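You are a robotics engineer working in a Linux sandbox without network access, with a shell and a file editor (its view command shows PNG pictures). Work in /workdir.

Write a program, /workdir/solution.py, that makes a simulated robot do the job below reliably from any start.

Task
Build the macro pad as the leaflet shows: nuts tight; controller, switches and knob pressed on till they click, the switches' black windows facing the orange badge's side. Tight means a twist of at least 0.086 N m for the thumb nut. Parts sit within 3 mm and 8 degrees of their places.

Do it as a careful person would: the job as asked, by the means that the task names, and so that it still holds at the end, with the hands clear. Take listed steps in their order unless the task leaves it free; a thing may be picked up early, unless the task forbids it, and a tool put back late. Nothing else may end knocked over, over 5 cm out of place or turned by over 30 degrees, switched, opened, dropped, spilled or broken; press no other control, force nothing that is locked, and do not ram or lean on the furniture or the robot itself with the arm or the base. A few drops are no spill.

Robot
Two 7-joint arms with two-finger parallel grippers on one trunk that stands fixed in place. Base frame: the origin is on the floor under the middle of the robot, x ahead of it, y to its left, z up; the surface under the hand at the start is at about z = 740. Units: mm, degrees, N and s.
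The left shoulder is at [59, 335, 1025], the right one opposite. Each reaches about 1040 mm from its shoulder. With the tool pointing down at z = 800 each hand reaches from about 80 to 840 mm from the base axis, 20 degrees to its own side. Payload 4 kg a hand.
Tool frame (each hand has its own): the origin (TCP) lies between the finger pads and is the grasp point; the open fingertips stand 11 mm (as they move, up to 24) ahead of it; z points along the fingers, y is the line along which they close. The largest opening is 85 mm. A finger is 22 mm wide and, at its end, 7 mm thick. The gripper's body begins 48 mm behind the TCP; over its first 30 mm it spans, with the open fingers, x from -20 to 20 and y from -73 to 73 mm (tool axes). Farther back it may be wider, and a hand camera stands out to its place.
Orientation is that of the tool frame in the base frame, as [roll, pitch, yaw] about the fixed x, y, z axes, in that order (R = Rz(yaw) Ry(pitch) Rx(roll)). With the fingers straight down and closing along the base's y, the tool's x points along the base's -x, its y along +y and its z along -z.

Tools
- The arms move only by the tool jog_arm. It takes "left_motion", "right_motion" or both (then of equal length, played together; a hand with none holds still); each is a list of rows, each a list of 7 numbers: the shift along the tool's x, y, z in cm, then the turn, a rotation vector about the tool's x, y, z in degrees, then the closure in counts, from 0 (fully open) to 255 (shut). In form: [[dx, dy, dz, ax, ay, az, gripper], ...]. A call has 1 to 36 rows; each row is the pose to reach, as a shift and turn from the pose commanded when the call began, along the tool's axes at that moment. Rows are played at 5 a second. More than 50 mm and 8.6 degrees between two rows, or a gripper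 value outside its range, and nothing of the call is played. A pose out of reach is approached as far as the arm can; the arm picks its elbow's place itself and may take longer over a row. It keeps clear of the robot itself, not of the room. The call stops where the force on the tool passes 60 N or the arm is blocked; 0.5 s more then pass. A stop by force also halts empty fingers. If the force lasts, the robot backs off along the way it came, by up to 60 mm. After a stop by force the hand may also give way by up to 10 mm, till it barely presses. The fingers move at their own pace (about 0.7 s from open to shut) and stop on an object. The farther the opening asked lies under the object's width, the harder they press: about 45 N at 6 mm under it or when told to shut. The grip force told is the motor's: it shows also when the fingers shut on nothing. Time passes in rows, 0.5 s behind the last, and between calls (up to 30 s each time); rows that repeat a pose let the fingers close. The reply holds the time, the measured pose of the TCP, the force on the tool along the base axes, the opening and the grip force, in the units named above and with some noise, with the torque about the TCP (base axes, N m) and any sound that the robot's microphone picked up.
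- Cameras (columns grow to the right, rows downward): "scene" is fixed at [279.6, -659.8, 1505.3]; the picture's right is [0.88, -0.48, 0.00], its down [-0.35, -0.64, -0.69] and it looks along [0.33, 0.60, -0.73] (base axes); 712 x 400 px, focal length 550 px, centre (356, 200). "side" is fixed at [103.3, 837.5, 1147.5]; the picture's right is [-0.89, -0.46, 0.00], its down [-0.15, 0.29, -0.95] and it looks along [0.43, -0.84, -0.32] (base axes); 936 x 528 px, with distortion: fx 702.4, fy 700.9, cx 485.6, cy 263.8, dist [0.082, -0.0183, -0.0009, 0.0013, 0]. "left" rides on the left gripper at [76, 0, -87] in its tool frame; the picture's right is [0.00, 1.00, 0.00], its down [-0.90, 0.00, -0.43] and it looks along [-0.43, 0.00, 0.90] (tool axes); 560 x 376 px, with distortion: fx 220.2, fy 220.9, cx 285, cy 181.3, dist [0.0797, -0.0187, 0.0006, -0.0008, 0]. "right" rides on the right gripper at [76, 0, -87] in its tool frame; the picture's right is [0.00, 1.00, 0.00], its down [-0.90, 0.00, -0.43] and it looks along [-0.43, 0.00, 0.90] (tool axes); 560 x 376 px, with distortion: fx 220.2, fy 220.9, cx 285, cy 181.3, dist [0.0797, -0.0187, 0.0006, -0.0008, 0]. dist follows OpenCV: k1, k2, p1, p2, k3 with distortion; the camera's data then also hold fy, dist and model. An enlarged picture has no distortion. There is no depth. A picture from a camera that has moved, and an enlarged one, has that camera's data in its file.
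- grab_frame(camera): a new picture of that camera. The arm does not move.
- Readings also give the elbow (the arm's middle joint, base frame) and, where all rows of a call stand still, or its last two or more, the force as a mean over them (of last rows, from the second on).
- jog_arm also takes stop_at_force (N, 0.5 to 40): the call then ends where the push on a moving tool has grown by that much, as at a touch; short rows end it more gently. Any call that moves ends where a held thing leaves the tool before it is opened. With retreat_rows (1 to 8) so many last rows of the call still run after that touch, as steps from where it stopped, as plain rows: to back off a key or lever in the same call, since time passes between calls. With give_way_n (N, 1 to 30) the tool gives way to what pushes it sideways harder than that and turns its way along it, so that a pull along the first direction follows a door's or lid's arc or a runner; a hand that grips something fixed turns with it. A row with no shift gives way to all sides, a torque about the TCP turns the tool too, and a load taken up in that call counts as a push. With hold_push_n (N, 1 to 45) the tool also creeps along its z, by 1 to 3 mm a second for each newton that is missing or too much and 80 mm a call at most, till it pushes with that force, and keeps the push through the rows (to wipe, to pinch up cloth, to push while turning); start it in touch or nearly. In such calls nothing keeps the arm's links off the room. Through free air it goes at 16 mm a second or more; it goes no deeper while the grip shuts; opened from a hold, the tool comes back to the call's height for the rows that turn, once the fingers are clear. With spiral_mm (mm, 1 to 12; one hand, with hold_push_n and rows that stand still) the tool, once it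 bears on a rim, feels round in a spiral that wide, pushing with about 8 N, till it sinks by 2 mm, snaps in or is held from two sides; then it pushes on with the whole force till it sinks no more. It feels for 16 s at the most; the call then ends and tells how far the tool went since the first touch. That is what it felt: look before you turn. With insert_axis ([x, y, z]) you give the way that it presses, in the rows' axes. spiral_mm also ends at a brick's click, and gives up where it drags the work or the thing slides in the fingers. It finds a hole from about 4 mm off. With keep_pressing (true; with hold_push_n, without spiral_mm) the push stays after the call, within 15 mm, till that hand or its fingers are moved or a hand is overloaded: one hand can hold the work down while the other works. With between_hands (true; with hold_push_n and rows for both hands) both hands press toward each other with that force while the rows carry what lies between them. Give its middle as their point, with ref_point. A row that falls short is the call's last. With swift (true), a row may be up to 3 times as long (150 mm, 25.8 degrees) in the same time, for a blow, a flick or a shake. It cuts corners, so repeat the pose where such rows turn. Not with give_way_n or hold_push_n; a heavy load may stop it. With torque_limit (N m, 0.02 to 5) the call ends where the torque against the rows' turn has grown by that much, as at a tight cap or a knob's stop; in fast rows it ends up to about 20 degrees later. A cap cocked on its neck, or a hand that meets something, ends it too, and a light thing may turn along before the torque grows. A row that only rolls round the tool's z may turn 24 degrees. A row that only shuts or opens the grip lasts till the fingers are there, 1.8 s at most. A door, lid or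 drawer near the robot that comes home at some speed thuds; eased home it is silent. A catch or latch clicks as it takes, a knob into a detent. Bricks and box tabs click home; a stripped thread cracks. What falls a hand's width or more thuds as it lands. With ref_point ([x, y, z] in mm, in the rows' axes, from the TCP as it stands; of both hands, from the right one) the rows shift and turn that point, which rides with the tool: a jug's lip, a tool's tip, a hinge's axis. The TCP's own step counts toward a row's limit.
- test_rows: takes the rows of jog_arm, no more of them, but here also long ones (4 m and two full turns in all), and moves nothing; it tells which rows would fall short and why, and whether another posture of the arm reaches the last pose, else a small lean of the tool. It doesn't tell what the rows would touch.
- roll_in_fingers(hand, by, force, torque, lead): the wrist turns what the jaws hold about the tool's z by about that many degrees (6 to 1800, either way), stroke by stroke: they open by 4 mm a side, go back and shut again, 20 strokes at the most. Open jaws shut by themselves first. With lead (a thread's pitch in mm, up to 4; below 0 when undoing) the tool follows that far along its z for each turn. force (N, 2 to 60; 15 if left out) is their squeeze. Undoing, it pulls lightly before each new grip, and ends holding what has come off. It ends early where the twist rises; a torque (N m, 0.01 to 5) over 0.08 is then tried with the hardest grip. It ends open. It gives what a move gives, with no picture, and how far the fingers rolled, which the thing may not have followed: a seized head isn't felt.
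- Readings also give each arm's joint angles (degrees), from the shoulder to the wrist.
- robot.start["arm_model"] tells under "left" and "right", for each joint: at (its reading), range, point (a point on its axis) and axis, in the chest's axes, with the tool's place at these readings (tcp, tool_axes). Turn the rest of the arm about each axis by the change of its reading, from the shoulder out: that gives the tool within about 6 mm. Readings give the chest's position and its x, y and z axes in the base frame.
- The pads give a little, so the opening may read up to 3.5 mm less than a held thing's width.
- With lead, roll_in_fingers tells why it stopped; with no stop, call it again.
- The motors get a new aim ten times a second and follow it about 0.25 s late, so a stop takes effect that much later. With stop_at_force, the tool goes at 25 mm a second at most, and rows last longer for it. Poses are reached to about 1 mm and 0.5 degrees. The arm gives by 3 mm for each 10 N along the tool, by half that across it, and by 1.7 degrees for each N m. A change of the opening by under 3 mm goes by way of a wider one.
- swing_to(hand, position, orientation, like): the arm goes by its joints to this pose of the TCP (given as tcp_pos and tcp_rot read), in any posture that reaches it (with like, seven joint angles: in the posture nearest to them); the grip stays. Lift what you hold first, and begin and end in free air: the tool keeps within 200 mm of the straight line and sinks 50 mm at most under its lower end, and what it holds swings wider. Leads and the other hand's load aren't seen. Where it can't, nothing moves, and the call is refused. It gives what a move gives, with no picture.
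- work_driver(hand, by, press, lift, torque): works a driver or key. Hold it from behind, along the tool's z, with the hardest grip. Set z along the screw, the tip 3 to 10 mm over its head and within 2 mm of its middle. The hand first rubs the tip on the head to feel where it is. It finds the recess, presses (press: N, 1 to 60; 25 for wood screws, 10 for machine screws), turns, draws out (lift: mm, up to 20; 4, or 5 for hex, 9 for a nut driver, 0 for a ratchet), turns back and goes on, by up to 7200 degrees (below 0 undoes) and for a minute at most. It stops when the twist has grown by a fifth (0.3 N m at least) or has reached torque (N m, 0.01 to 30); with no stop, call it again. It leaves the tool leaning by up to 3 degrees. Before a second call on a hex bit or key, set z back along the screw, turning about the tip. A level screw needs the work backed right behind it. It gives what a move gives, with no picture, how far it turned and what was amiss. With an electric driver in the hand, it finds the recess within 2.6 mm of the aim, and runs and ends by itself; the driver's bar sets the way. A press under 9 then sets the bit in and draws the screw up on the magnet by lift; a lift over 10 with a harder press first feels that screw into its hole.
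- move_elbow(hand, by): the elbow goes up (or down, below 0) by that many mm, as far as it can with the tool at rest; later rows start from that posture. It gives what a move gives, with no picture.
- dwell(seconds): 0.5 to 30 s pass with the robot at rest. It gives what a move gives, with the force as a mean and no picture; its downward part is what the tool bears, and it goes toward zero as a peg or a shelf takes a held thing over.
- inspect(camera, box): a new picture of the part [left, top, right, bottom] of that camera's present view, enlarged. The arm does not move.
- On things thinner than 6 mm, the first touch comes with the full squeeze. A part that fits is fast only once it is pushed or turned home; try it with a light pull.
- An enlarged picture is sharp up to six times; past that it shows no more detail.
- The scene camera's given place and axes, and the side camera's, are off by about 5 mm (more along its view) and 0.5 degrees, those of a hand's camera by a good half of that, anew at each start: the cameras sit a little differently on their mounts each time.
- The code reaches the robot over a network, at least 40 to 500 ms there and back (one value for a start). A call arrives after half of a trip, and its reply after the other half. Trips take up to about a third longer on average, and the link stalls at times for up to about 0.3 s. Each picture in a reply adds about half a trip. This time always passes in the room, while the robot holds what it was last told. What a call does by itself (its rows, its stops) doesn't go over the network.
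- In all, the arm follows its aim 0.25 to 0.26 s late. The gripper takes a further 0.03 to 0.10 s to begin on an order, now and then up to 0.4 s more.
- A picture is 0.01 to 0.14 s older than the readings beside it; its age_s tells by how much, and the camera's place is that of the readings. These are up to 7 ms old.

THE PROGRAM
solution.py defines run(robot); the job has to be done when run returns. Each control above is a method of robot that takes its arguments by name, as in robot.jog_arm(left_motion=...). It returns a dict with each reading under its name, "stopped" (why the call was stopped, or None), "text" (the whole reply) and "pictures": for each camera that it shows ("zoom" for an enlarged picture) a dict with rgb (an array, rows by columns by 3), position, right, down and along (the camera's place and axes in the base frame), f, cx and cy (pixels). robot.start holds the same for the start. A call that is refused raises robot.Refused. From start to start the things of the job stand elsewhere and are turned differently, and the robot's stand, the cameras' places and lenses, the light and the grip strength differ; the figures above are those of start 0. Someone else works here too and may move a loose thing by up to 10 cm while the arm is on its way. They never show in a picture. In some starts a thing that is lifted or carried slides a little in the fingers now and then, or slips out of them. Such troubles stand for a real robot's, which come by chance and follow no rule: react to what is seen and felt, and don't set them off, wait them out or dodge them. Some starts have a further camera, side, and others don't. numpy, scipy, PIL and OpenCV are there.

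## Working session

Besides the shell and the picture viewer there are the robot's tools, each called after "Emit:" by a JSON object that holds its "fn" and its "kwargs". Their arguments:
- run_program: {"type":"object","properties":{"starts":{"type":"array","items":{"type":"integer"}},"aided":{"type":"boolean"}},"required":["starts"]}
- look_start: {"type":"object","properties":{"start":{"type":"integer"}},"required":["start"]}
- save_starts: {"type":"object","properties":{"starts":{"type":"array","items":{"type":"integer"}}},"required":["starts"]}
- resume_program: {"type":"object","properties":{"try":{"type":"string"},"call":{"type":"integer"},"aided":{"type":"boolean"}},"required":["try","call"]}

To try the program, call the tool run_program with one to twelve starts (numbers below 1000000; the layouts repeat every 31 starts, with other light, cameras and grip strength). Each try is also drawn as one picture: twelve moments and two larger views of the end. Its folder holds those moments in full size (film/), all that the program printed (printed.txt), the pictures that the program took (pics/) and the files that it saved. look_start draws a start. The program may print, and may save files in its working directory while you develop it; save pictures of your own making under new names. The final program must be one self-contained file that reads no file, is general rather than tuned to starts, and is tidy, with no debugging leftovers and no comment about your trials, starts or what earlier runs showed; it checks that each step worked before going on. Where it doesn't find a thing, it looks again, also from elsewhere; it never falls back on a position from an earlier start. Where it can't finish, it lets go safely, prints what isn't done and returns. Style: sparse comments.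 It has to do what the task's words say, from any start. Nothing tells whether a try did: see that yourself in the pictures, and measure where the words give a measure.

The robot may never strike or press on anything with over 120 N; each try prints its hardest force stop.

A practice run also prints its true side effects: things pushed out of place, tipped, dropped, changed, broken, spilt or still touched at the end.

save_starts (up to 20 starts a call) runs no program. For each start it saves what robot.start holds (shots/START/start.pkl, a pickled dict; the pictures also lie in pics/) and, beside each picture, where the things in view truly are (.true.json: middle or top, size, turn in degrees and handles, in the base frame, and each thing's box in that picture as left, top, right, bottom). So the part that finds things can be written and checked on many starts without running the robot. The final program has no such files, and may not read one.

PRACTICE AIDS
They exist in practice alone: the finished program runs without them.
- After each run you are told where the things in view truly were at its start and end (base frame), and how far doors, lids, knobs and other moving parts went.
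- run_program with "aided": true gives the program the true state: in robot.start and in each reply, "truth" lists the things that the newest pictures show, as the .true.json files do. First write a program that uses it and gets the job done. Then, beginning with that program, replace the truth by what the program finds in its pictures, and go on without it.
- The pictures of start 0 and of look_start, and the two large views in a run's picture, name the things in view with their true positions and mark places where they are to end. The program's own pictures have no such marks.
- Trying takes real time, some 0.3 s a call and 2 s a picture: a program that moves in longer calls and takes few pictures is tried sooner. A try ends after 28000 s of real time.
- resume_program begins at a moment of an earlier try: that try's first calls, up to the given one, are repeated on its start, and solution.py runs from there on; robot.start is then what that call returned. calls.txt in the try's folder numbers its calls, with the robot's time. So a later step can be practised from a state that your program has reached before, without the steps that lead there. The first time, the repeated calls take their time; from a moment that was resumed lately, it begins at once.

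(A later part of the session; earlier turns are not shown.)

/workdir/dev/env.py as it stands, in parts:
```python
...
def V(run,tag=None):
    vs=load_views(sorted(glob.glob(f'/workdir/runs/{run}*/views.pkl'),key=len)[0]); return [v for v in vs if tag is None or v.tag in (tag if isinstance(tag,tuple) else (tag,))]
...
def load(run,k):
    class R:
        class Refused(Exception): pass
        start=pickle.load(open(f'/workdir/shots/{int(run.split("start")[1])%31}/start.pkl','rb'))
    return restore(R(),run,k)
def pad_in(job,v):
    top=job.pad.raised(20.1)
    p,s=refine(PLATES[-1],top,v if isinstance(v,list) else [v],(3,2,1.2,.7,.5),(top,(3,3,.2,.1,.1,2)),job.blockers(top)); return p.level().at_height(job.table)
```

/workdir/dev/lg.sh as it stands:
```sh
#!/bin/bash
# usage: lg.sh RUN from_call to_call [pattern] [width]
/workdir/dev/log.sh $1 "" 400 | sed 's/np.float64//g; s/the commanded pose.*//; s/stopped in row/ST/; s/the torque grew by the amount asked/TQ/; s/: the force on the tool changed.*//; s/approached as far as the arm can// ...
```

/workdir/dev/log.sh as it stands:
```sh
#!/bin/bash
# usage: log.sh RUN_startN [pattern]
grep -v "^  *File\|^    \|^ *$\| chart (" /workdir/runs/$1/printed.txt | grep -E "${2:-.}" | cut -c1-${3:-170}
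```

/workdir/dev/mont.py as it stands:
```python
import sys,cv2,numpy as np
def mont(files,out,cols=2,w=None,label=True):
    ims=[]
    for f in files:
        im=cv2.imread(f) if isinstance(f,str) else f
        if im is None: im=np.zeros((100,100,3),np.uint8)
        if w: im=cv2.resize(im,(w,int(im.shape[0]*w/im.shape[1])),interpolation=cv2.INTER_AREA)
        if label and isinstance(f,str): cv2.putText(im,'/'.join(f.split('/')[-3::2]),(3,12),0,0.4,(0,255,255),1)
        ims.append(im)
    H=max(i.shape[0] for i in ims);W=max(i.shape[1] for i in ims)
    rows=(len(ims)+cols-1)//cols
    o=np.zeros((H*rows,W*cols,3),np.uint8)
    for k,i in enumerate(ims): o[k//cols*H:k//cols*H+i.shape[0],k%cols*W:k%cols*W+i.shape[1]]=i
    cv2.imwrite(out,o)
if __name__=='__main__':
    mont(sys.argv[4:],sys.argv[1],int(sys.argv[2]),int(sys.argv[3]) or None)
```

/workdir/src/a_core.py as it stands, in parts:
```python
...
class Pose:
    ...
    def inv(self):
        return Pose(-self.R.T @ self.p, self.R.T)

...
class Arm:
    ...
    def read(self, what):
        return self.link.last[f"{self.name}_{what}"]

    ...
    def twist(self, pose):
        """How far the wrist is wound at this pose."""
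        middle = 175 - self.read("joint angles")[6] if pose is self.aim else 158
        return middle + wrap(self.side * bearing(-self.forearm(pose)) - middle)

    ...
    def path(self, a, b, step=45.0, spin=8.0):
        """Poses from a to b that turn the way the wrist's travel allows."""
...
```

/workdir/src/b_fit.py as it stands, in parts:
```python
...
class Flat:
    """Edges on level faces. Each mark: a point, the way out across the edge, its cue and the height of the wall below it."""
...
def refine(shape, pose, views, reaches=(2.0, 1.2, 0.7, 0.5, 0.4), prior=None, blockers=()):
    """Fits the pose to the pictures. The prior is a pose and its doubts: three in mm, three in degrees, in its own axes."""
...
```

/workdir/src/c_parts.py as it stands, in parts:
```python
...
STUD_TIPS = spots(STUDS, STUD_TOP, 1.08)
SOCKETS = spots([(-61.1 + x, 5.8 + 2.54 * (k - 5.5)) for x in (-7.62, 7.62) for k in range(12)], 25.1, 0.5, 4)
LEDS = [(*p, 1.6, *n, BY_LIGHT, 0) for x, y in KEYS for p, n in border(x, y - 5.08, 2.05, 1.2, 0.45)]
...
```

View /workdir/dev/m1.png

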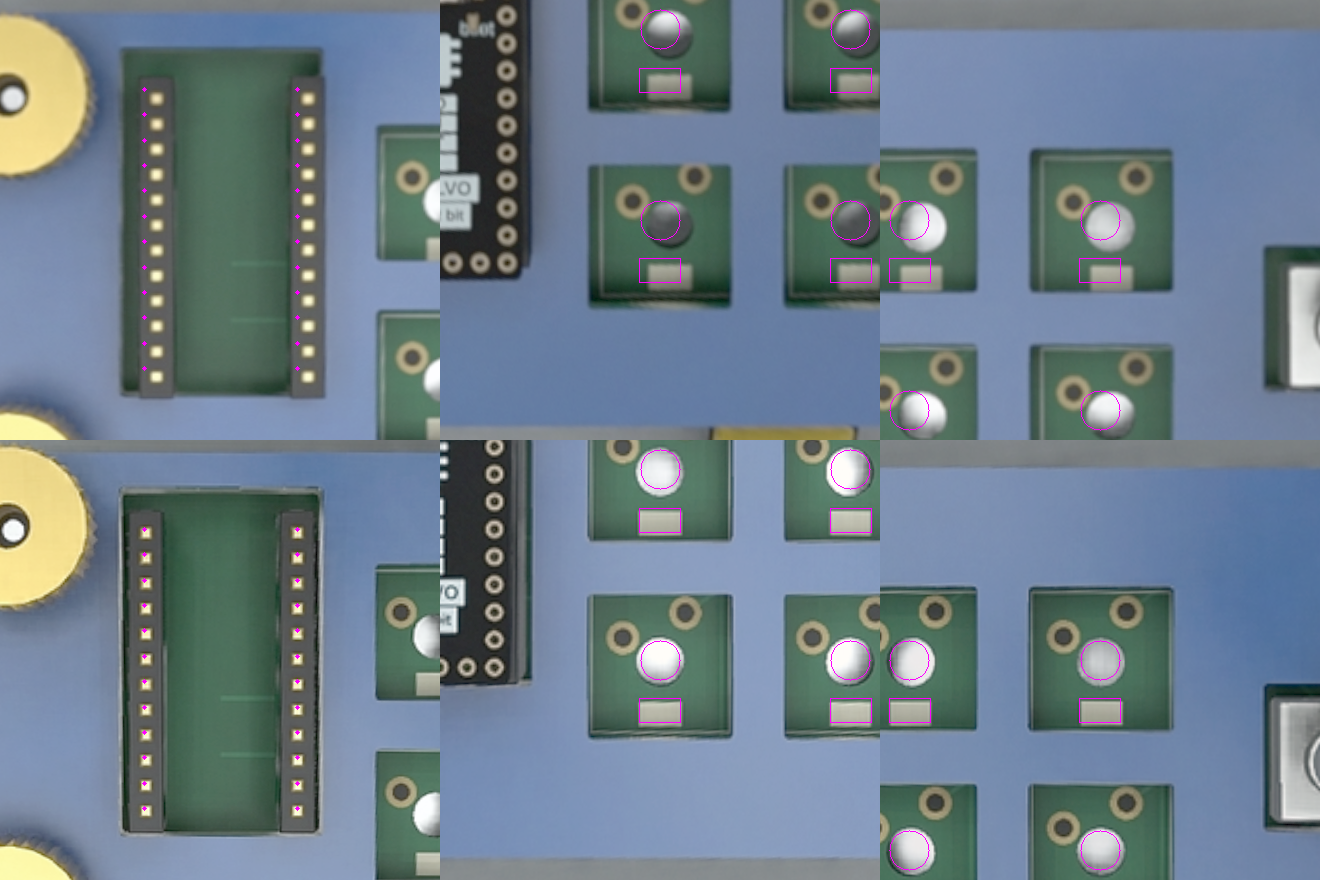

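```bash
cd /workdir && cat src/b_fit.py | sed -n 1,260p
```

```text
# ---------------------------------------------------------------- shapes, and fitting them to pictures

AIR, PAINT, DARK, BRIGHT, HIDDEN, PIT, FACE = range(7)
BY_COLOUR, BY_LIGHT, BY_ANY = range(3)
HALF_LENGTH, HALF_WIDTH = 92.0, 28.0
HUES = {"yellow": (24, 6), "lemon": (26, 4.5), "brass": (22, 7), "green": (66, 11), "red": (-2, 7),
        "orange": (11, 5), "board": (72, 10)}


def paint_map(view, colour):
    """How surely each pixel shows that colour, from 0 to 1."""
    if colour not in view.cache:
        rgb = blur(view.rgb.astype(np.float32), 0.6)
        if colour == "blue":
            excess = np.log(rgb + 12) @ np.float32([-0.5, -0.5, 1]) - 0.09
            paint = np.clip(1.2 * excess / np.maximum(cv2.dilate(excess, np.ones((21, 21), np.uint8)), 0.16), 0, 1)
        else:
            hue = cv2.cvtColor(rgb, cv2.COLOR_RGB2HSV)[..., 0] / 2
            top = rgb.max(2)
            vivid = (top - rgb.min(2)) / (top + 12)
            middle, width = HUES[colour]
            paint = np.clip((vivid - 0.22) / 0.16, 0, 1) * np.clip(2 - np.abs(wrap(hue - middle, 180)) / width, 0, 1)
        view.cache[colour] = (np.maximum(paint, glare_map(view)) if colour == "brass" else paint).astype(np.float32)
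    return view.cache[colour]


def pixels_per_mm(view):
    return view.f[0] / max(view.pos[2] - 750, 90)


def ground_map(view):
    """The light of the surface round each pixel, without the small things on it."""
    if "ground" not in view.cache:
        light = light_map(view)
        scale = 0.5 / pixels_per_mm(view)
        small = cv2.resize(np.clip(light * 45, 0, 255).astype(np.uint8), None, fx=scale, fy=scale, interpolation=cv2.INTER_AREA)
        view.cache["ground"] = cv2.resize(cv2.medianBlur(small, 23).astype(np.float32) / 45, light.shape[::-1])
    return view.cache["ground"]


def glare_map(view):
    """Small things that shine so brightly that they have lost their colour."""
    light = light_map(view)
    side = 2 * int(10 * pixels_per_mm(view)) + 1
    wide = cv2.morphologyEx(light, cv2.MORPH_OPEN, np.ones((side, side), np.uint8))
    return np.clip((light - np.maximum(wide, ground_map(view)) - 0.13) / 0.12, 0, 1) * np.clip((view.rgb[..., 0] - 205.0) / 25, 0, 1)


def light_map(view):
    if "light" not in view.cache:
        view.cache["light"] = np.log(blur(view.rgb.astype(np.float32).mean(2), 0.6) + 12)
    return view.cache["light"]


def edge_map(view):
    if "edge" not in view.cache:
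        scale = pixels_per_mm(view)
        rgb = np.log(blur(view.rgb.astype(np.float32), 0.8 * scale) + 12)
        edge = np.hypot(cv2.Sobel(rgb, -1, 1, 0), cv2.Sobel(rgb, -1, 0, 1)).max(2) * scale / 8
        view.cache["edge"] = cv2.dilate(edge, disc(int(0.7 * scale + 0.5)))
    return view.cache["edge"]


def dark_mask(view):
    light = light_map(view)
    return np.minimum(ground_map(view), np.median(light) + 0.1) - light > 0.6


def layers(view, colour):
    key = ("layers", colour)
    if key not in view.cache:
        paint = paint_map(view, colour) if colour else np.zeros_like(light_map(view))
        view.cache[key] = np.dstack([paint, light_map(view), np.sqrt(view.rgb.astype(np.float32).max(2))])
    return view.cache[key]


def box(x, y, z):
    x, y = ((-a, a) if np.isscalar(a) else a for a in (x, y))
    return np.array([[a, b, c] for a in x for b in y for c in z], float)


def tapered(*levels, cut=0.0):
    """Rectangles (half x, half y, z) above one another, with their corners cut."""
    return np.array([[sx * (x - a), sy * (y - cut + a), z] for x, y, z in levels
                     for sx in (-1, 1) for sy in (-1, 1) for a in {0.0, cut}])


def drum(*levels, at=(0, 0), sides=24):
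    t = np.arange(sides) * 2 * np.pi / sides
    return np.array([[at[0] + r * math.cos(a), at[1] + r * math.sin(a), z] for r, z in levels for a in t])


def dot(radius, z, shade):
    return drum((radius, z - 0.01), (radius, z + 0.01), sides=24 if radius > 4 else 12), shade


class Solid:
    """A convex body."""

    def __init__(self, corners, shade):
        self.corners, self.shade = corners, shade
        hull = ConvexHull(corners)
        self.planes, face = np.unique(hull.equations.round(4) + 0.0, axis=0, return_inverse=True)
        face = face.ravel()
        self.edges = [(corners[np.delete(hull.simplices[i], k)], face[i], face[j])
                      for i, around in enumerate(hull.neighbors) for k, j in enumerate(around) if i < j and face[i] != face[j]]

    def entry(self, eye, rays):
        """Where rays from the eye enter, in lengths of the ray; inf for a miss."""
        slope = rays @ self.planes[:, :3].T
        t = -(self.planes[:, :3] @ eye + self.planes[:, 3]) / np.where(np.abs(slope) < 1e-9, 1e-9, slope)
        enter, leave = np.where(slope < 0, t, 0).max(1), np.where(slope >= 0, t, np.inf).min(1)
        return np.where(enter < leave, enter, np.inf)


class Shape:
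    """A small part, made of convex bodies; folds is how many turns about its z look nearly alike.

    A recess that tells such turns apart is given by its normal, points in it and points round it."""

    def __init__(self, name, colour, folds, hold, *solids, recess=None):
        self.name, self.colour, self.folds, self.hold, self.recess = name, colour, folds, hold, recess
        self.round = folds > 4
        self.solids = [Solid(*s) for s in solids]
        self.corners = np.vstack([s.corners for s in self.solids])
        self.middle = (self.corners.min(0) + self.corners.max(0)) / 2
        self.radius = float(np.linalg.norm(self.corners - self.middle, axis=1).max())
        marks = []
        for solid in self.solids:
            for (a, b), i, j in solid.edges:
                n = int(round(norm(b - a) / 1.3))
                marks += [[a + (b - a) * (k + 0.5) / n, unit(b - a), solid.planes[i, :3], solid.planes[j, :3]] for k in range(n)]
        self.marks = np.array(marks)

    def cast(self, eye, points):
        t = np.array([s.entry(eye, points - eye) for s in self.solids])
        return np.where(np.isinf(t.min(0)), AIR, np.array([s.shade for s in self.solids])[t.argmin(0)]), t.min(0)

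    def outline(self, eye):
        """Visible edge points, the way across each toward its weaker side, and what tells the sides apart."""
        at, along, n1, n2 = self.marks.transpose(1, 0, 2)
        sight = unit(at - eye)
        keep = (((sight * n1).sum(1) < 0) | ((sight * n2).sum(1) < 0)) & (np.abs((sight * along).sum(1)) < 0.93)
        at, across = at[keep], unit(np.cross(sight[keep], along[keep]))
        shade, t = self.cast(eye, np.vstack([at - 0.04 * across, at + 0.04 * across, at - 0.45 * across, at + 0.45 * across]))
        (a, b, far_a, far_b), t = shade.reshape(4, -1), t.reshape(4, -1)
        keep = (a != b) & (a == far_a) & (b == far_b) & (a != HIDDEN) & (b != HIDDEN) & (np.abs(t[:2].min(0) - 1) * norm(eye) < 0.5)
        rank = np.array([1, 3, 0, 2, 0, 0, 3])
        across = across * np.where(rank[a] > rank[b], 1, -1)[:, None]
        painted = np.where((a == PIT) | (b == PIT), 0, (rank[a] == 3).astype(int) + (rank[b] == 3))
        return at[keep], across[keep], np.array([BY_LIGHT, BY_COLOUR, BY_ANY])[painted[keep]]


class Flat:
    """Edges on level faces. Each mark: a point, the way out across the edge, its cue and the height of the wall below it."""

    def __init__(self, marks, colour=None):
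        self.marks, self.colour = np.array(marks), colour
        self.middle = vec(0, 0, np.median(self.marks[:, 2]))

    def outline(self, eye):
        at, out = self.marks[:, :3], np.c_[self.marks[:, 3:5], np.zeros(len(self.marks))]
        sight = unit(at - eye)
        keep = (-(sight * out).sum(1) * self.marks[:, 6] < 0.12) & (sight[:, 2] < -0.3)
        across = unit(np.cross(sight, np.cross(EZ, out)))
        across *= np.sign((across * out).sum(1))[:, None]
        return at[keep], across[keep], self.marks[keep, 5].astype(int)


def ring(x, y, r, sides=16):
    return [(vec(x, y) + r * n, n) for n in drum((1, 0), sides=sides)[:, :2]]


def border(x, y, half_x, half_y, corner):
    sides = ((vec(1, 0), half_y, half_x), (vec(-1, 0), half_y, half_x), (vec(0, 1), half_x, half_y), (vec(0, -1), half_x, half_y))
    return [(vec(x, y) + n * out + n[::-1] * s, n) for n, half, out in sides
            for s in np.linspace(corner - half, half - corner, int((half - corner) / 1.5) + 1)]


def spots(places, z, radius, sides=16):
    """Marks for round spots that are brighter than their surroundings."""
    return [(*p, z, *n, BY_LIGHT, 0) for x, y in places for p, n in ring(x, y, radius, sides)]


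class Sheet(Flat):
    """A plate. Each handle: where the fingertips go, the way they close, and the width and top of what they meet."""

    def __init__(self, name, colour, seat, thick, cue, windows=(), holes=(), prints=(), handles=(), bevel=0.0):
        marks = [(*p, thick, *n, cue, thick) for p, n in border(0, 0, HALF_LENGTH - bevel, HALF_WIDTH - bevel, 6 - bevel)]
        for x, y, w, h in windows:
            marks += [(*p, thick, *-n, cue, thick) for p, n in border(x, y, w / 2, h / 2, 1)]
        for x, y in holes:
            marks += [(*p, thick, *-n, BY_LIGHT if prints else cue, thick) for p, n in ring(x, y, 2.4)]
        super().__init__(marks + list(prints), colour)
        self.name, self.seat, self.thick = name, seat, thick
        self.hollow = max([(w / 2, h / 2) for x, y, w, h in windows if w > 50], default=(0, 0))
        self.corners = box(HALF_LENGTH, HALF_WIDTH, (0, thick))
        self.solids = [Solid(self.corners, HIDDEN)]
        across = (0, 12, -12, 22, -22) if thick > 8 else (0, 12, -12, 30, -30, 52, -52, 66, -66)
        self.handles = [(vec(x, 0, max(0.65 * thick - 4.4, -3.3)), 0, 2 * HALF_WIDTH, thick) for x in across] + list(handles)


def beyond(pose, points):
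    """How far points lie outside the outline of a plate at this pose."""
    local = np.abs(pose.inv()(points))
    return np.maximum(local[..., 0] - HALF_LENGTH, local[..., 1] - HALF_WIDTH)


def finger_solids(opening):
    tip, gap = tip_ahead(opening), opening / 2 - 0.8
    return [Solid(corners * vec(1, s, 1), HIDDEN) for s in (-1, 1)
            for corners in (box(12, (gap, gap + 9), (-22, tip + 1)), box(19, (gap - 3, gap + 32), (-60, tip - 36)))
            ] + [Solid(box(21, 60, (-90, -44)), HIDDEN)]


def unblocked(view, points, blockers=()):
    free = view.margin(view.project(points)) > 4
    if view.tool is not None:
        if "fingers" not in view.cache:
            view.cache["fingers"] = finger_solids(view.opening)
        blockers = [*blockers, (view.tool, view.cache["fingers"])]
    for pose, solids in blockers:
        back = pose.inv()
        eye = back(view.pos)
        rays = back(points) - eye
        for solid in solids:
            free &= solid.entry(eye, rays) > 1
    return free


def edge_gaps(shape, pose, view, reach, blockers=()):
    """For each visible edge point: how far off the picture shows the edge, and how clearly."""
    at, across, cue = shape.outline(pose.inv()(view.pos))
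    at, across = pose(at), across @ pose.R.T
    keep = unblocked(view, at, blockers)
    at, across, cue = at[keep], across[keep], cue[keep]
    if not len(at):
        return at, across, np.zeros(0), np.zeros(0)
    pixel = norm(pose(shape.middle) - view.pos) / view.f[0]
    step = max(0.5 * pixel, reach / 14)
    span = max(1, int(round(1.3 * pixel / step)))
    n = int(math.ceil(max(reach, 1.5 * pixel) / step)) + span + 1
    s = np.arange(-n, n + 1) * step
    profile = view.sample(at[:, None] + across[:, None] * s[:, None], layers(view, shape.colour))[0]
    drop = profile[:, :-2 * span] - profile[:, 2 * span:]
    s = s[span:-span]
    cue = cue[:, None]
    shift = np.abs(drop[..., 2])
    clear = np.where(cue == BY_COLOUR, drop[..., 0] / 0.35, np.where(cue == BY_LIGHT, drop[..., 1], np.abs(drop[..., 1])) / 0.16)
    clear = np.maximum(clear, 0)
    sharp = np.where(cue == BY_COLOUR, np.minimum(clear, 1) * (0.5 + shift + 0.3 * clear), np.sqrt(clear * (shift + 0.02)))
    best = (sharp / (sharp + 2.0) * np.exp(-0.5 * (s / (1.2 * s[-1])) ** 2))[:, 1:-1].argmax(1) + 1
    rows = np.arange(len(at))
    low, mid, high = (sharp[rows, best + k] for k in (-1, 0, 1))
    gap = s[best] + step * np.clip(0.5 * (high - low) / np.maximum(2 * mid - low - high, 1e-6), -1, 1)
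    return at, across, gap, np.minimum(clear[rows, best], 1)
```

```bash
cd /workdir && ls runs | tail -32 | tr '\n' ' '
```

```text
016_start0 017_start0 018_start0 019_start32 019_start34 019_start38 019_start43 020_start36 020_start39 020_start40 020_start44 021_start0 021_start13 021_start3 021_start7 022_start0 023_start7 024_start7 025_start0 025_start13 025_start3 025_start7 026_start10 026_start2 027_start1 027_start10 027_start12 027_start5 028_start1 028_start13 028_start5 028_start9 # NOTES (dev only)
```

```bash
cd /workdir && sed -n 260,430p src/b_fit.py
```

```text
def refine(shape, pose, views, reaches=(2.0, 1.2, 0.7, 0.5, 0.4), prior=None, blockers=()):
    """Fits the pose to the pictures. The prior is a pose and its doubts: three in mm, three in degrees, in its own axes."""
    score = 0.0
    for reach in reaches:
        found = [edge_gaps(shape, pose, view, reach, blockers) for view in views]
        at, across, gap, clear = (np.concatenate(part) for part in zip(*found))
        if len(at) < 10:
            return pose, 0.0
        pixel = np.concatenate([np.full(len(f[0]), norm(pose.p - v.pos) / v.f[0]) for f, v in zip(found, views)])
        pivot = pose(shape.middle)
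        J = np.c_[across, np.cross(at - pivot, across) * math.pi / 180]
        H0, g0 = np.diag(1 / vec(4, 4, 4, 15, 15, 15) ** 2), np.zeros(6)
        if prior is not None:
            A = np.kron(np.eye(2), prior[0].R.T) / np.asarray(prior[1], float)[:, None]
            H0 = H0 + A.T @ A
            g0 = A.T @ A @ np.r_[prior[0](shape.middle) - pivot, rotvec(prior[0].R @ pose.R.T)]
        x = np.zeros(6)
        for scale in (reach, reach / 2, reach / 4, reach / 4):
            w = clear / (1 + ((gap - J @ x) / np.maximum(scale, 0.6 * pixel)) ** 2) ** 2 / (0.25 + pixel) ** 2
            x = np.linalg.solve(J.T @ (J * w[:, None]) + H0, J.T @ (w * gap) + g0)
        R = turn(x[3:]) @ pose.R
        pose = Pose(pivot + x[:3] - R @ shape.middle, R)
        score = float(np.mean(clear * np.exp(-0.5 * ((gap - J @ x) / (0.12 + 0.7 * pixel)) ** 2)))
    return pose, score


class Patch:
    """The surroundings of a point as one camera sees them, for comparing with drawn shapes."""

    def __init__(self, view, point, colour, half, step, blockers=()):
        self.view, self.point, self.step = view, point, step
        self.n = int(half / step)
        self.sight = unit(point - view.pos)
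        u = unit(np.cross(view.axes[1], self.sight))
        self.axes = np.array([u, np.cross(self.sight, u)])
        s = np.arange(-self.n, self.n + 1) * step
        self.grid = point + s[None, :, None] * self.axes[0] + s[:, None, None] * self.axes[1]
        seen = view.sample(self.grid, layers(view, colour))[0]
        self.free = unblocked(view, self.grid.reshape(-1, 3), blockers).reshape(self.grid.shape[:2])
        if "built" in view.cache:
            self.free &= view.sample(self.grid, view.cache["built"])[0] == 0
        self.paint, light = seen[..., 0], seen[..., 1]
        rim = np.hypot(*np.meshgrid(s, s)) > 0.75 * half
        around = light[rim & self.free & (self.paint < 0.3)]
        ground = np.percentile(around, 35) if len(around) else light.max()
        self.dark = np.clip((ground - light - 0.12) / np.clip(0.45 * (ground - 3.5), 0.18, 0.5), 0, 1) * (1 - self.paint)
        self.bright = np.clip((light - ground + 0.1) / 0.3, 0, 1)
        pit = np.clip((cv2.morphologyEx(light, cv2.MORPH_CLOSE, disc(int(3.6 / step))) - light - 0.1) / 0.25, 0, 1)
        self.gain = {PAINT: 2 * self.paint - 1, FACE: 2 * self.paint - 1, PIT: 7 * pit - 2,
                     DARK: 1.5 * self.dark - 0.8 - 0.7 * self.paint, BRIGHT: 2 * self.bright - 0.7}
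        self.gain = {k: (g * self.free).astype(np.float32) for k, g in self.gain.items()}

    def draw(self, shape, pose, n):
        image = np.zeros((2 * n + 1, 2 * n + 1), np.uint8)
        eye = pose.inv()(self.view.pos)
        distance = norm(self.point - self.view.pos)
        order = sorted(shape.solids, key=lambda s: -abs(s.corners[:, 2].mean() - eye[2]))
        for solid in order:
            d = pose(solid.corners) - self.view.pos
            uv = d @ self.axes.T * (distance / (d @ self.sight))[:, None] / self.step + n
            cv2.fillConvexPoly(image, cv2.convexHull((uv * 16).astype(np.int32)), solid.shade, shift=4)
        return image

    def fit(self, shape, R):
        """How well the shape, turned by R, fits with its middle at each place of the patch."""
        n = min(int(shape.radius / self.step), self.n - 1)
        image = self.draw(shape, Pose(self.point - R @ shape.middle, R), n)
        fit = sum(cv2.matchTemplate(self.gain[k], (image == k).astype(np.float32), cv2.TM_CCORR) for k in self.gain if (image == k).any())
        return fit * self.step ** 2

    def best(self, shape, R):
        fit = self.fit(shape, R)
        row, col = np.unravel_index(fit.argmax(), fit.shape)
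        return float(fit[row, col]), self.point + (vec(col, row) - len(fit) // 2) * self.step @ self.axes

    def best_of(self, shape, R, points):
        fit, d = self.fit(shape, R), points - self.view.pos
        uv = d @ self.axes.T * (norm(self.point - self.view.pos) / (d @ self.sight))[:, None] / self.step + len(fit) // 2
        fit = cv2.remap(cv2.dilate(fit, disc(1)), *uv.T[..., None].astype(np.float32), cv2.INTER_LINEAR, borderValue=-200).ravel()
        return float(fit.max()), points[fit.argmax()]


def agreement(shape, pose, view, blockers=()):
    """From 1, where the picture shows the shape's colours and no more of them, down to 0."""
    patch = Patch(view, pose(shape.middle), shape.colour, shape.radius + 5, 0.4, blockers)
    back = pose.inv()
    shade = shape.cast(back(view.pos), back(patch.grid.reshape(-1, 3)))[0].reshape(patch.free.shape)
    inside = np.isin(shade, (PAINT, DARK, BRIGHT, FACE)) & patch.free
    halo = grow(shade != AIR, 4) & ~grow(shade != AIR, 1) & patch.free
    right = np.choose(shade, [0, patch.paint, np.maximum(patch.dark, 0.4 - patch.paint), patch.bright, 0, 0, patch.paint])
    return float((right[inside].sum() - patch.paint[halo].sum()) / max(inside.sum(), 100))


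def attitudes(shape, upright):
    """Orientations to try, about 15 degrees apart."""
    tilts = (15, 30, 50, 72, 90, 110, 125, 140, 160, 180) if shape.folds > 1 else (25, 90, 180)
    for tilt in (0,) if upright else tilts:
        flat = tilt in (0, 180)
        for heading in (0,) if flat else range(0, 360, 15 if shape.folds > 1 else 30):
            for spin in range(0, 360 // shape.folds, 12 if flat else 45):
                yield rz(heading) @ turn([tilt, 0, 0]) @ rz(spin)


def variants(shape, pose):
    """Poses that look much alike."""
    if shape.folds == 4:
        turns = [rz(90 * k) for k in range(4)]
    else:
        turns = [np.eye(3), turn([180, 0, 0]) if shape.round else rz(180)]
    return [pose @ Pose(shape.middle - R @ shape.middle, R) for R in turns]


def merit(shape, pose, views, blockers=()):
    edges = []
    for view in views:
        _, _, gap, clear = edge_gaps(shape, pose, view, 0.5, blockers)
        edges += list(clear * np.exp(-0.5 * (gap / 0.3) ** 2))
    sharp = 0.5 + (sum(edges) - 0.5 * len(edges)) / (0.6 * len(edges) + 30 * len(views))
    return 0.5 * sharp + 0.5 * float(np.mean([agreement(shape, pose, view, blockers) for view in views]))


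def recess_evidence(shape, pose, views):
    """Above zero where the pictures show the shape's recess in its place, below where they show none."""
    evidence = 0.0
    for view in views if shape.recess else ():
        normal, *places = shape.recess
        inside, around = (view.sample(pose(points)[None], light_map(view))[0] for points in places)
        facing = float(pose.R @ unit(normal) @ unit(view.pos - pose(places[0][0])))
        evidence += np.clip((facing - 0.15) / 0.3, 0, 1) * (np.clip((np.median(around) - np.percentile(inside, 25)) / 0.5, 0, 1) - 0.4)
    return evidence


def recognise(shape, point, views, table, upright):
    """The pose of such a part near the point, from a view from above and a slanted one, and its merit."""
    above, aslant = (Patch(view, point, shape.colour, shape.radius + more, 0.6) for view, more in zip(views, (8, 20)))
    tried = []
    for R in attitudes(shape, upright):
        first, middle = above.best(shape, R)
        heights = table + ((shape.middle - shape.corners) @ R[2]).max() + np.arange(-1.5, 36, 0.7)
        ray = middle - views[0].pos
        second, middle = aslant.best_of(shape, R, views[0].pos + ray * ((heights - views[0].pos[2]) / ray[2])[:, None])
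        tried.append((first + second, Pose(middle - R @ shape.middle, R)))
    starts = []
    for _, pose in sorted(tried, key=lambda t: -t[0]):
        if len(starts) < 5 and all(angle(pose.R[:, 2], other.R[:, 2]) > 22 for other in starts):
            starts.append(pose)

    def polish(poses, reaches):
        poses = [refine(shape, pose, views, reaches, (pose, (9, 9, 9, 0.5, 0.5, 30)) if upright else None)[0] for pose in poses]
        sunk = [max(table - 1.5 - pose(shape.corners)[:, 2].min(), 0) for pose in poses]
        return sorted(((merit(shape, pose, views) - 0.03 * depth, pose) for pose, depth in zip(poses, sunk)), key=lambda t: -t[0])

    rough = polish(starts, (2.0, 1.5, 1.0, 0.6))
    fine = polish([alike for _, pose in rough[:2] for alike in variants(shape, pose)], (1.5, 1.0, 0.6, 0.4))
    score, pose = max(fine, key=lambda fit: fit[0] + 0.12 * recess_evidence(shape, fit[1], views))
    return pose, score


def identify(shapes, point, views, table):
    """Ranks the shapes by how well each explains the thing at the point: (merit, shape, pose)."""
    best = {}
    for upright in (True, False):
        for shape in shapes:
            pose, score = recognise(shape, point, views, table, upright)
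            score += 0.04 * upright
            if shape not in best or score > best[shape][0]:
                best[shape] = score, shape, pose
            if score > (0.905 if upright else 0.8):
                return sorted(best.values(), key=lambda t: -t[0])
    return sorted(best.values(), key=lambda t: -t[0])
```

```bash
cd /workdir/dev && cat > t.py <<'E'
exec(open('/workdir/dev/env.py').read())
import os
LED=Flat([(x,y,z+15,*r) for x,y,z,*r in LEDS]+SOCKETS)
def board(pad,views):
    # hide leds that the top plate covers
    best=None
    for dx,dy in product((0,-.9,.9),repeat=2):
        q=pad@Pose((dx,dy,0))
        r=refine(LED,q,views,(.8,.5),(q,(1,1,.05,.02,.02,.5)))
        if best is None or r[1]>best[1]: best=r
    return best
for d in sorted(glob.glob('/workdir/runs/02[5-8]_start*')):
    run=os.path.basename(d)
    try: vs=V(run)
    except Exception as e: continue
    print(run)
    for step in (8,9,10,11,12,13,14):
        if not os.path.exists(f'{d}/state_{step}.pkl'): break
        job=load(run,step); n0=pickle.load(open(f'{d}/state_{step}.pkl','rb'))[-1]
        if step==8: w=vs[n0-2:n0]
        elif step==9: w=vs[n0-3:n0]
        else:
            w=[v for v in vs[:n0] if v.tag.startswith('find_slot')][-1:]
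            job.mounted=job.mounted[:-1]
        if not w: continue
        pad=pad_in(job,w); q,s=board(pad,w); o=pad.inv()@q
        extra_=''
        if step<10:
            st,ss=refine(Flat(STUD_TIPS),pad,w,(1.2,.8,.5),(pad,(1,1,.05,.02,.02,.5))); o2=pad.inv()@st; extra_=f'studs {o2.p[:2]} {o2.yaw:.2f} {ss:.2f}'
        print('  ',step,o.p[:2],round(o.yaw,2),round(s,2),extra_)
E
python3 t.py
```

```text
025_start0
   8 [0.8  0.23] 0.1 0.97 studs [ 0.58 -0.11] -0.01 0.95
   9 [0.88 0.18] 0.06 0.95 studs [ 0.48 -0.17] 0.03 0.91
   10 [ 0.84 -0.03] -0.1 0.97 
   11 [ 0.84 -0.03] -0.1 0.97 
   12 [0.71 0.37] 0.16 0.99 
   13 [0.71 0.37] 0.16 0.99 
   14 [0.72 0.27] 0.04 0.97 
025_start13
025_start3
   8 [0.84 0.37] 0.22 0.96 studs [0.19 0.46] -0.03 0.95
   9 [0.75 0.41] 0.23 0.96 studs [0.15 0.44] -0.02 0.94
   10 [0.59 0.17] 0.1 0.96 
   11 [0.59 0.17] 0.1 0.96 
   12 [0.01 0.08] -0.0 0.98 
   13 [0.01 0.08] -0.0 0.98 
   14 [-0.03  0.23] 0.08 0.98 
025_start7
026_start10
   8 [-0.67  0.48] 0.3 0.93 studs [-0.29  0.31] 0.06 0.99
   9 [-0.42  0.53] 0.34 0.95 studs [-0.15  0.3 ] 0.04 0.95
   10 [-0.93  0.5 ] 0.31 0.97 
026_start2
   8 [0.76 0.06] 0.1 0.96 studs [0.05 0.44] 0.10 0.91
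   9 [0.72 0.02] 0.08 0.96 studs [0.01 0.4 ] 0.10 0.94
   10 [0.6 0. ] 0.07 0.97 
   11 [ 0.43 -0.06] -0.03 0.99 
   12 [-0.02 -0.09] 0.05 0.98 
   13 [0.15 0.  ] -0.01 0.99 
   14 [ 0.04 -0.01] 0.14 0.97 
027_start1
   8 [0.63 0.21] 0.04 0.98 studs [0.12 0.26] -0.01 0.96
   9 [0.83 0.21] 0.05 0.95 studs [0.2  0.19] -0.04 0.96
   10 [ 0.79 -0.1 ] -0.06 0.99 
   11 [ 0.9 -0. ] -0.0 0.03 
   12 [0.65 0.1 ] 0.01 0.99 
   13 [0. 0.] 0.0 0.0 
   14 [0.62 0.18] 0.11 0.98 
027_start10
   8 [ 0.16 -0.28] 0.05 0.96 studs [ 0.57 -0.44] -0.03 0.99
   9 [ 0.17 -0.31] 0.15 0.88 studs [ 0.52 -0.38] 0.02 0.94
   10 [-0.11  0.  ] 0.27 0.98 
   11 [0. 0.] -0.0 0.0 
   12 [ 0.1  -0.38] 0.09 0.95 
   13 [0. 0.] 0.0 0.0 
   14 [ 0.03 -0.04] 0.18 0.96 
027_start12
   8 [0.17 0.63] -0.01 0.95 studs [-0.45  0.44] -0.11 0.99
   9 [0.27 0.72] 0.2 0.89 studs [-0.42  0.28] -0.02 0.93
   10 [-0.04  0.33] -0.14 0.98 
   11 [0.13 0.66] 0.08 0.99 
   12 [0.05 0.58] 0.02 0.95 
027_start5
   8 [ 0.72 -0.74] 0.06 0.93 studs [ 0.54 -0.19] -0.12 0.88
   9 [ 0.85 -0.72] 0.07 0.94 studs [ 0.49 -0.2 ] 0.02 0.90
   10 [ 0.6  -0.92] -0.03 0.98 
   11 [0. 0.] -0.0 0.0 
028_start1
   8 [-0.42  0.61] 0.0 0.97 studs [-0.04  0.22] -0.11 0.94
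   9 [-0.36  0.63] 0.02 0.94 studs [-0.02  0.13] -0.09 0.97
   10 [-0.32  0.44] -0.09 0.99 
   11 [-0.32  0.52] -0.07 0.99 
   12 [-0.53  0.44] 0.05 0.98 
   13 [-0.29  0.49] -0.07 0.99 
   14 [-0.59  0.45] 0.09 0.99 
028_start13
   8 [0.18 0.18] 0.09 0.98 studs [-0.31 -0.22] 0.01 0.97
   9 [0.13 0.32] 0.23 0.94 studs [-0.39 -0.23] 0.05 0.94
   10 [0.29 0.43] 0.07 0.98 
   11 [0. 0.] 0.0 0.0 
   12 [ 0.53 -0.09] 0.01 0.98 
   13 [0.56 0.18] -0.07 0.98 
   14 [0.45 0.18] 0.22 0.97 
028_start5
   8 [-0.06 -0.32] 0.07 0.95 studs [0.29 0.03] -0.12 0.88
   9 [ 0.05 -0.24] 0.15 0.93 studs [0.33 0.08] -0.02 0.85
   10 [-0.22 -0.3 ] 0.09 0.98 
   11 [0. 0.] -0.0 0.0 
   12 [ 0.05 -0.3 ] 0.1 0.96 
   13 [ 0.14 -0.12] -0.01 0.99 
   14 [ 0.1  -0.07] 0.15 0.97 
028_start9
   8 [ 1.1 -0.5] 0.25 0.97 studs [ 0.37 -0.15] 0.15 0.96
   9 [ 0.97 -0.47] 0.22 0.89 studs [ 0.38 -0.06] 0.12 0.98
   10 [ 0.91 -0.46] 0.2 0.95 
   11 [-0.16 -0.35] -0.05 0.26 
   12 [ 1.03 -0.97] 0.11 0.92 
   13 [ 1.28 -0.42] -0.07 0.95 
   14 [ 1.14 -0.74] 0.09 0.93 
```

```bash
cd /workdir && tail -8 runs/028_start9/twist.txt; dev/lg.sh 028_start9 901 913 . 200; python3 - <<'E'
import numpy as np,glob
rows=[]
for f in glob.glob('/workdir/runs/02[5-8]*/twist.txt'):
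    for l in open(f):
        x=l.split(); rows.append([1 if x[0]=='left' else -1]+[float(a) for a in x[1:]])
r=np.array([x for x in rows if len(x)==14]); print(r.shape)
# columns: side twist lean fore x y z j1..j7
np.set_printoptions(linewidth=200,suppress=True,precision=0)
d=r[:,3]-r[:,12]
print('fore - j6 percentiles',np.percentile(d,[0,1,5,50,95,99,100]))
print(r[r[:,3]<45][:60])
E
```

```text
right 256.3 0 55 458.6 79.4 812.4 52.1 48.7 12.0 77.0 -10.8 55.5 -68.0
right 256.2 0 54 457.5 79.2 799.2 52.1 49.7 11.8 77.8 -11.1 53.8 -67.9
right 256.2 0 55 457.7 78.0 813.6 52.1 48.4 12.0 77.4 -10.8 55.4 -68.0
right 213.2 0 39 476.0 -315.0 830.3 9.5 31.3 10.5 110.2 -8.3 39.1 -24.2
right 207.0 0 48 558.8 -364.3 828.6 2.5 39.5 10.3 93.2 -8.6 48.0 -18.9
right 170.2 39 37 527.1 -346.6 793.6 40.5 52.8 56.2 140.2 38.7 -47.9 128.2
right 170.9 39 39 528.6 -347.2 783.0 39.8 55.0 55.3 140.1 37.1 -49.7 128.6
left -0.3 0 51 358.6 444.7 930.0 -69.6 68.8 -113.5 117.4 60.1 99.2 105.0
[901 1808s] SOUND heard: pop
[901 1808s] pressed with the fingertips 0.1 0
[901 1808s] STEP 21 yellow switch 6 call 901
[905 1814s] examined [ 538.88 -350.75 749.7 ] [((0.87), 'yellow switch')] <[ 544.54 -350.4 746.49] tilt 107.4 yaw -2.1> views 241
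[905 1814s] grip right moving cost 41.13 69.28 lean 38.46 at [0. 0. 0.4] crowd 0.34
[909 1829s] took False 0.14 opening 15.9 force 21.9 off [ 0.37 -0.02 -0.34]
[912 1838s] SHORT right hand out of reach, : row 2 (row 2: joint 5, 7 at its end ; short by 1.0 mm and 4.0 degrees)
[912 1838s] TROUBLE the right hand did not get there: out of reach
[913 1840s] SHORT right hand out of reach, : row 1 (row 1: joint 5, 7 at its end ; short by 6.0 mm and 7.0 degrees)
[913 1840s] TROUBLE the right hand did not get there: out of reach
(3654, 14)
fore - j6 percentiles [-50. -27. -18.  -2.   3.  17. 162.]
[[   1.   10.    0.   35.  424.   93.  791.    6.   45.  -41.  107.   42.   44.  133.]
 [   1.   10.    0.   38.  422.   95.  812.    5.   43.  -43.  107.   40.   46.  134.]
 [   1.   10.    0.   38.  423.   94.  809.    5.   44.  -43.  106.   40.   46.  134.]
 [   1.   38.   18.    9.  406.  102.  824.   17.   29.  -25.  128.   64.   18.  105.]
 [   1.   97.    0.   33.  402.  134.  809.   14.   34.  -22.  114.   21.   35.   64.]
 [   1.  190.    0.   38.  422.   93.  810.   35.   35.    3.  108.   -3.   38.   -6.]
 [   1.  193.    0.   39.  349.  125.  861.   38.   22.    3.  119.   -2.   39.  -10.]
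 [  -1.    9.    0.   34.  419. -107.  792.   -3.   51.  -55.  109.   55.   52.  122.]
 [  -1.   10.    0.   37.  414. -102.  812.   -3.   49.  -57.  108.   52.   53.  123.]
 [  -1.   10.    0.   36.  414. -103.  809.   -3.   49.  -57.  108.   52.   53.  123.]
 [  -1.   44.   18.    8.  400. -109.  825.    7.   32.  -39.  129.   76.   25.   94.]
 [  -1.   96.    0.   40.  459. -116.  810.    7.   42.  -32.  103.   30.   45.   58.]
 [  -1.  189.    0.   36.  415. -103.  810.   27.   34.   -8.  110.    7.   36.  -16.]
 [  -1.  191.    0.   38.  343. -137.  859.   27.   22.   -9.  121.    5.   38.  -16.]
 [  -1.  199.    0.   42.  400.  -32.  826.   36.   35.   -8.  103.    7.   42.  -24.]
 [   1.   80.    0.   43.  449.   91.  825.   25.   36.   -9.  102.    8.   43.   93.]
 [   1.  109.    0.   38.  511.  278.  794.    8.   39.    3.  104.   -3.   38.   75.]
 [   1.  109.    0.   36.  508.  277.  782.    9.   40.    4.  105.   -4.   36.   76.]
 [   1.   79.    0.   43.  453.   92.  827.   24.   36.  -10.  101.    8.   43.   94.]
 [   1.   57.    0.   41.  486.  265.  834.    0.   33.  -12.  106.   10.   42.  114.]
 [   1.   43.    0.   39.  465.  367.  836.  -15.   31.  -13.  111.   11.   39.  127.]
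 [   1.  114.    0.   30.  425.  258.  800.   13.   32.    2.  119.   -2.   30.   70.]
 [   1.  114.    0.   27.  426.  258.  785.   12.   34.    2.  120.   -2.   27.   70.]
 [   1.   80.    0.   43.  448.   92.  828.   24.   36.  -12.  102.   10.   43.   92.]
 [   1.   80.    0.   43.  451.   93.  829.   22.   36.  -14.  101.   12.   44.   90.]
 [  -1.  146.    0.   42.  419.  -80.  832.   15.   37.  -30.  105.   25.   45.   12.]
 [  -1.  150.    0.   44.  443.  -10.  801.   24.   46.  -27.   93.   26.   48.    8.]
 [  -1.  150.    0.   43.  443.  -10.  791.   36.   43.   -6.   94.    6.   43.   25.]
 [   1.  179.    0.   44.  394.   42.  844.   16.   38.  -38.  103.   30.   49.  -26.]
 [  -1.  145.    0.   41.  436. -101.  827.   31.   34.   -0.  105.    0.   41.   36.]
 [  -1.  150.    0.   44.  466.  -29.  791.   37.   44.    0.   93.   -0.   44.   31.]
 [   1.  181.    0.   43.  392.   41.  842.    9.   44.  -51.  103.   41.   54.  -38.]
 [  -1.  148.    0.   30.  375. -246.  827.   -9.   28.  -31.  126.   26.   33.    6.]
 [  -1.  155.    0.   39.  446. -176.  828.    1.   35.  -29.  109.   25.   42.    2.]
 [  -1.  307.    0.   32.  430. -194.  803.   28.   33.   12.  116.  -12.   32. -115.]
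 [  -1.  307.    0.   30.  432. -192.  789.   28.   35.   11.  116.  -13.   30. -114.]
 [  -1.   34.    0.   43.  501. -226.  826.  -20.   50.  -56.  101.   49.   58.  105.]
 [  -1.  148.    0.   35.  424. -236.  828.    5.   29.  -13.  117.   11.   35.   22.]
 [  -1.  154.    0.   43.  492. -165.  828.   13.   37.  -12.  101.   10.   44.   17.]
 [  -1.  165.   39.   40.  468. -177.  795.   34.   40.   -3.  141.  142.   41.   17.]
 [  -1.  168.   39.   42.  468. -180.  783.   33.   42.   -3.  142.  144.   44.   14.]
 [  -1.   78.    0.   42.  436.  -86.  828.   58.   38.   38.  105.  149.  -47.  -50.]
 [  -1.  134.   29.   43.  444.  -96.  787.   87.   58.   60.  109.  149.  -37.  -65.]
 [   1.  245.    0.   37.  344.   55.  830.   65.   31.   30.  115.  -23.   40.  -41.]
 [   1.  233.    0.   42.  434.   91.  829.   52.   36.   30.  105.  -24.   45.  -30.]
 [   1.  134.   28.   35.  402.   75.  798.   66.   38.   13.  119.   47.   28.   55.]
 [   1.  137.   28.   33.  401.   77.  786.   66.   40.   14.  120.   48.   26.   52.]
 [  -1.  213.   20.   40.  754. -131.  792.   24.   58.   12.   65.   -4.   39.  -22.]
 [  -1.  213.   20.   39.  755. -131.  782.   24.   59.   12.   65.   -4.   38.  -22.]
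 [  -1.   24.    0.   39.  478. -303.  830.  -29.   43.  -51.  108.   43.   51.  117.]
 [  -1.   32.    0.   30.  384. -268.  827.  -26.   35.  -52.  124.   44.   41.  105.]
 [  -1.   45.   12.   36.  406. -278.  798.  -31.   42.  -45.  117.   29.   39.   90.]
 [  -1.   43.   12.   34.  409. -280.  785.  -31.   44.  -43.  117.   30.   37.   90.]
 [  -1.   65.   12.   39.  455. -115.  785.   -6.   49.  -41.  103.   27.   41.   74.]
 [  -1.   66.   12.   39.  453. -114.  786.   -5.   49.  -41.  103.   27.   41.   74.]
 [  -1.   80.    0.   43.  490. -175.  826.   -4.   42.  -37.  101.   32.   48.   72.]
 [  -1.   93.    0.   42.  439.  -89.  830.    9.   40.  -36.  102.   31.   48.   60.]
 [  -1.  126.    0.   38.  452. -110.  797.   13.   41.  -24.  104.   25.   40.   32.]
 [  -1.  126.    0.   36.  452. -112.  785.   13.   42.  -24.  105.   26.   38.   32.]
 [   1.  196.    0.   39.  394.   84.  828.   47.   32.   16.  111.  -13.   39.   -3.]]
```

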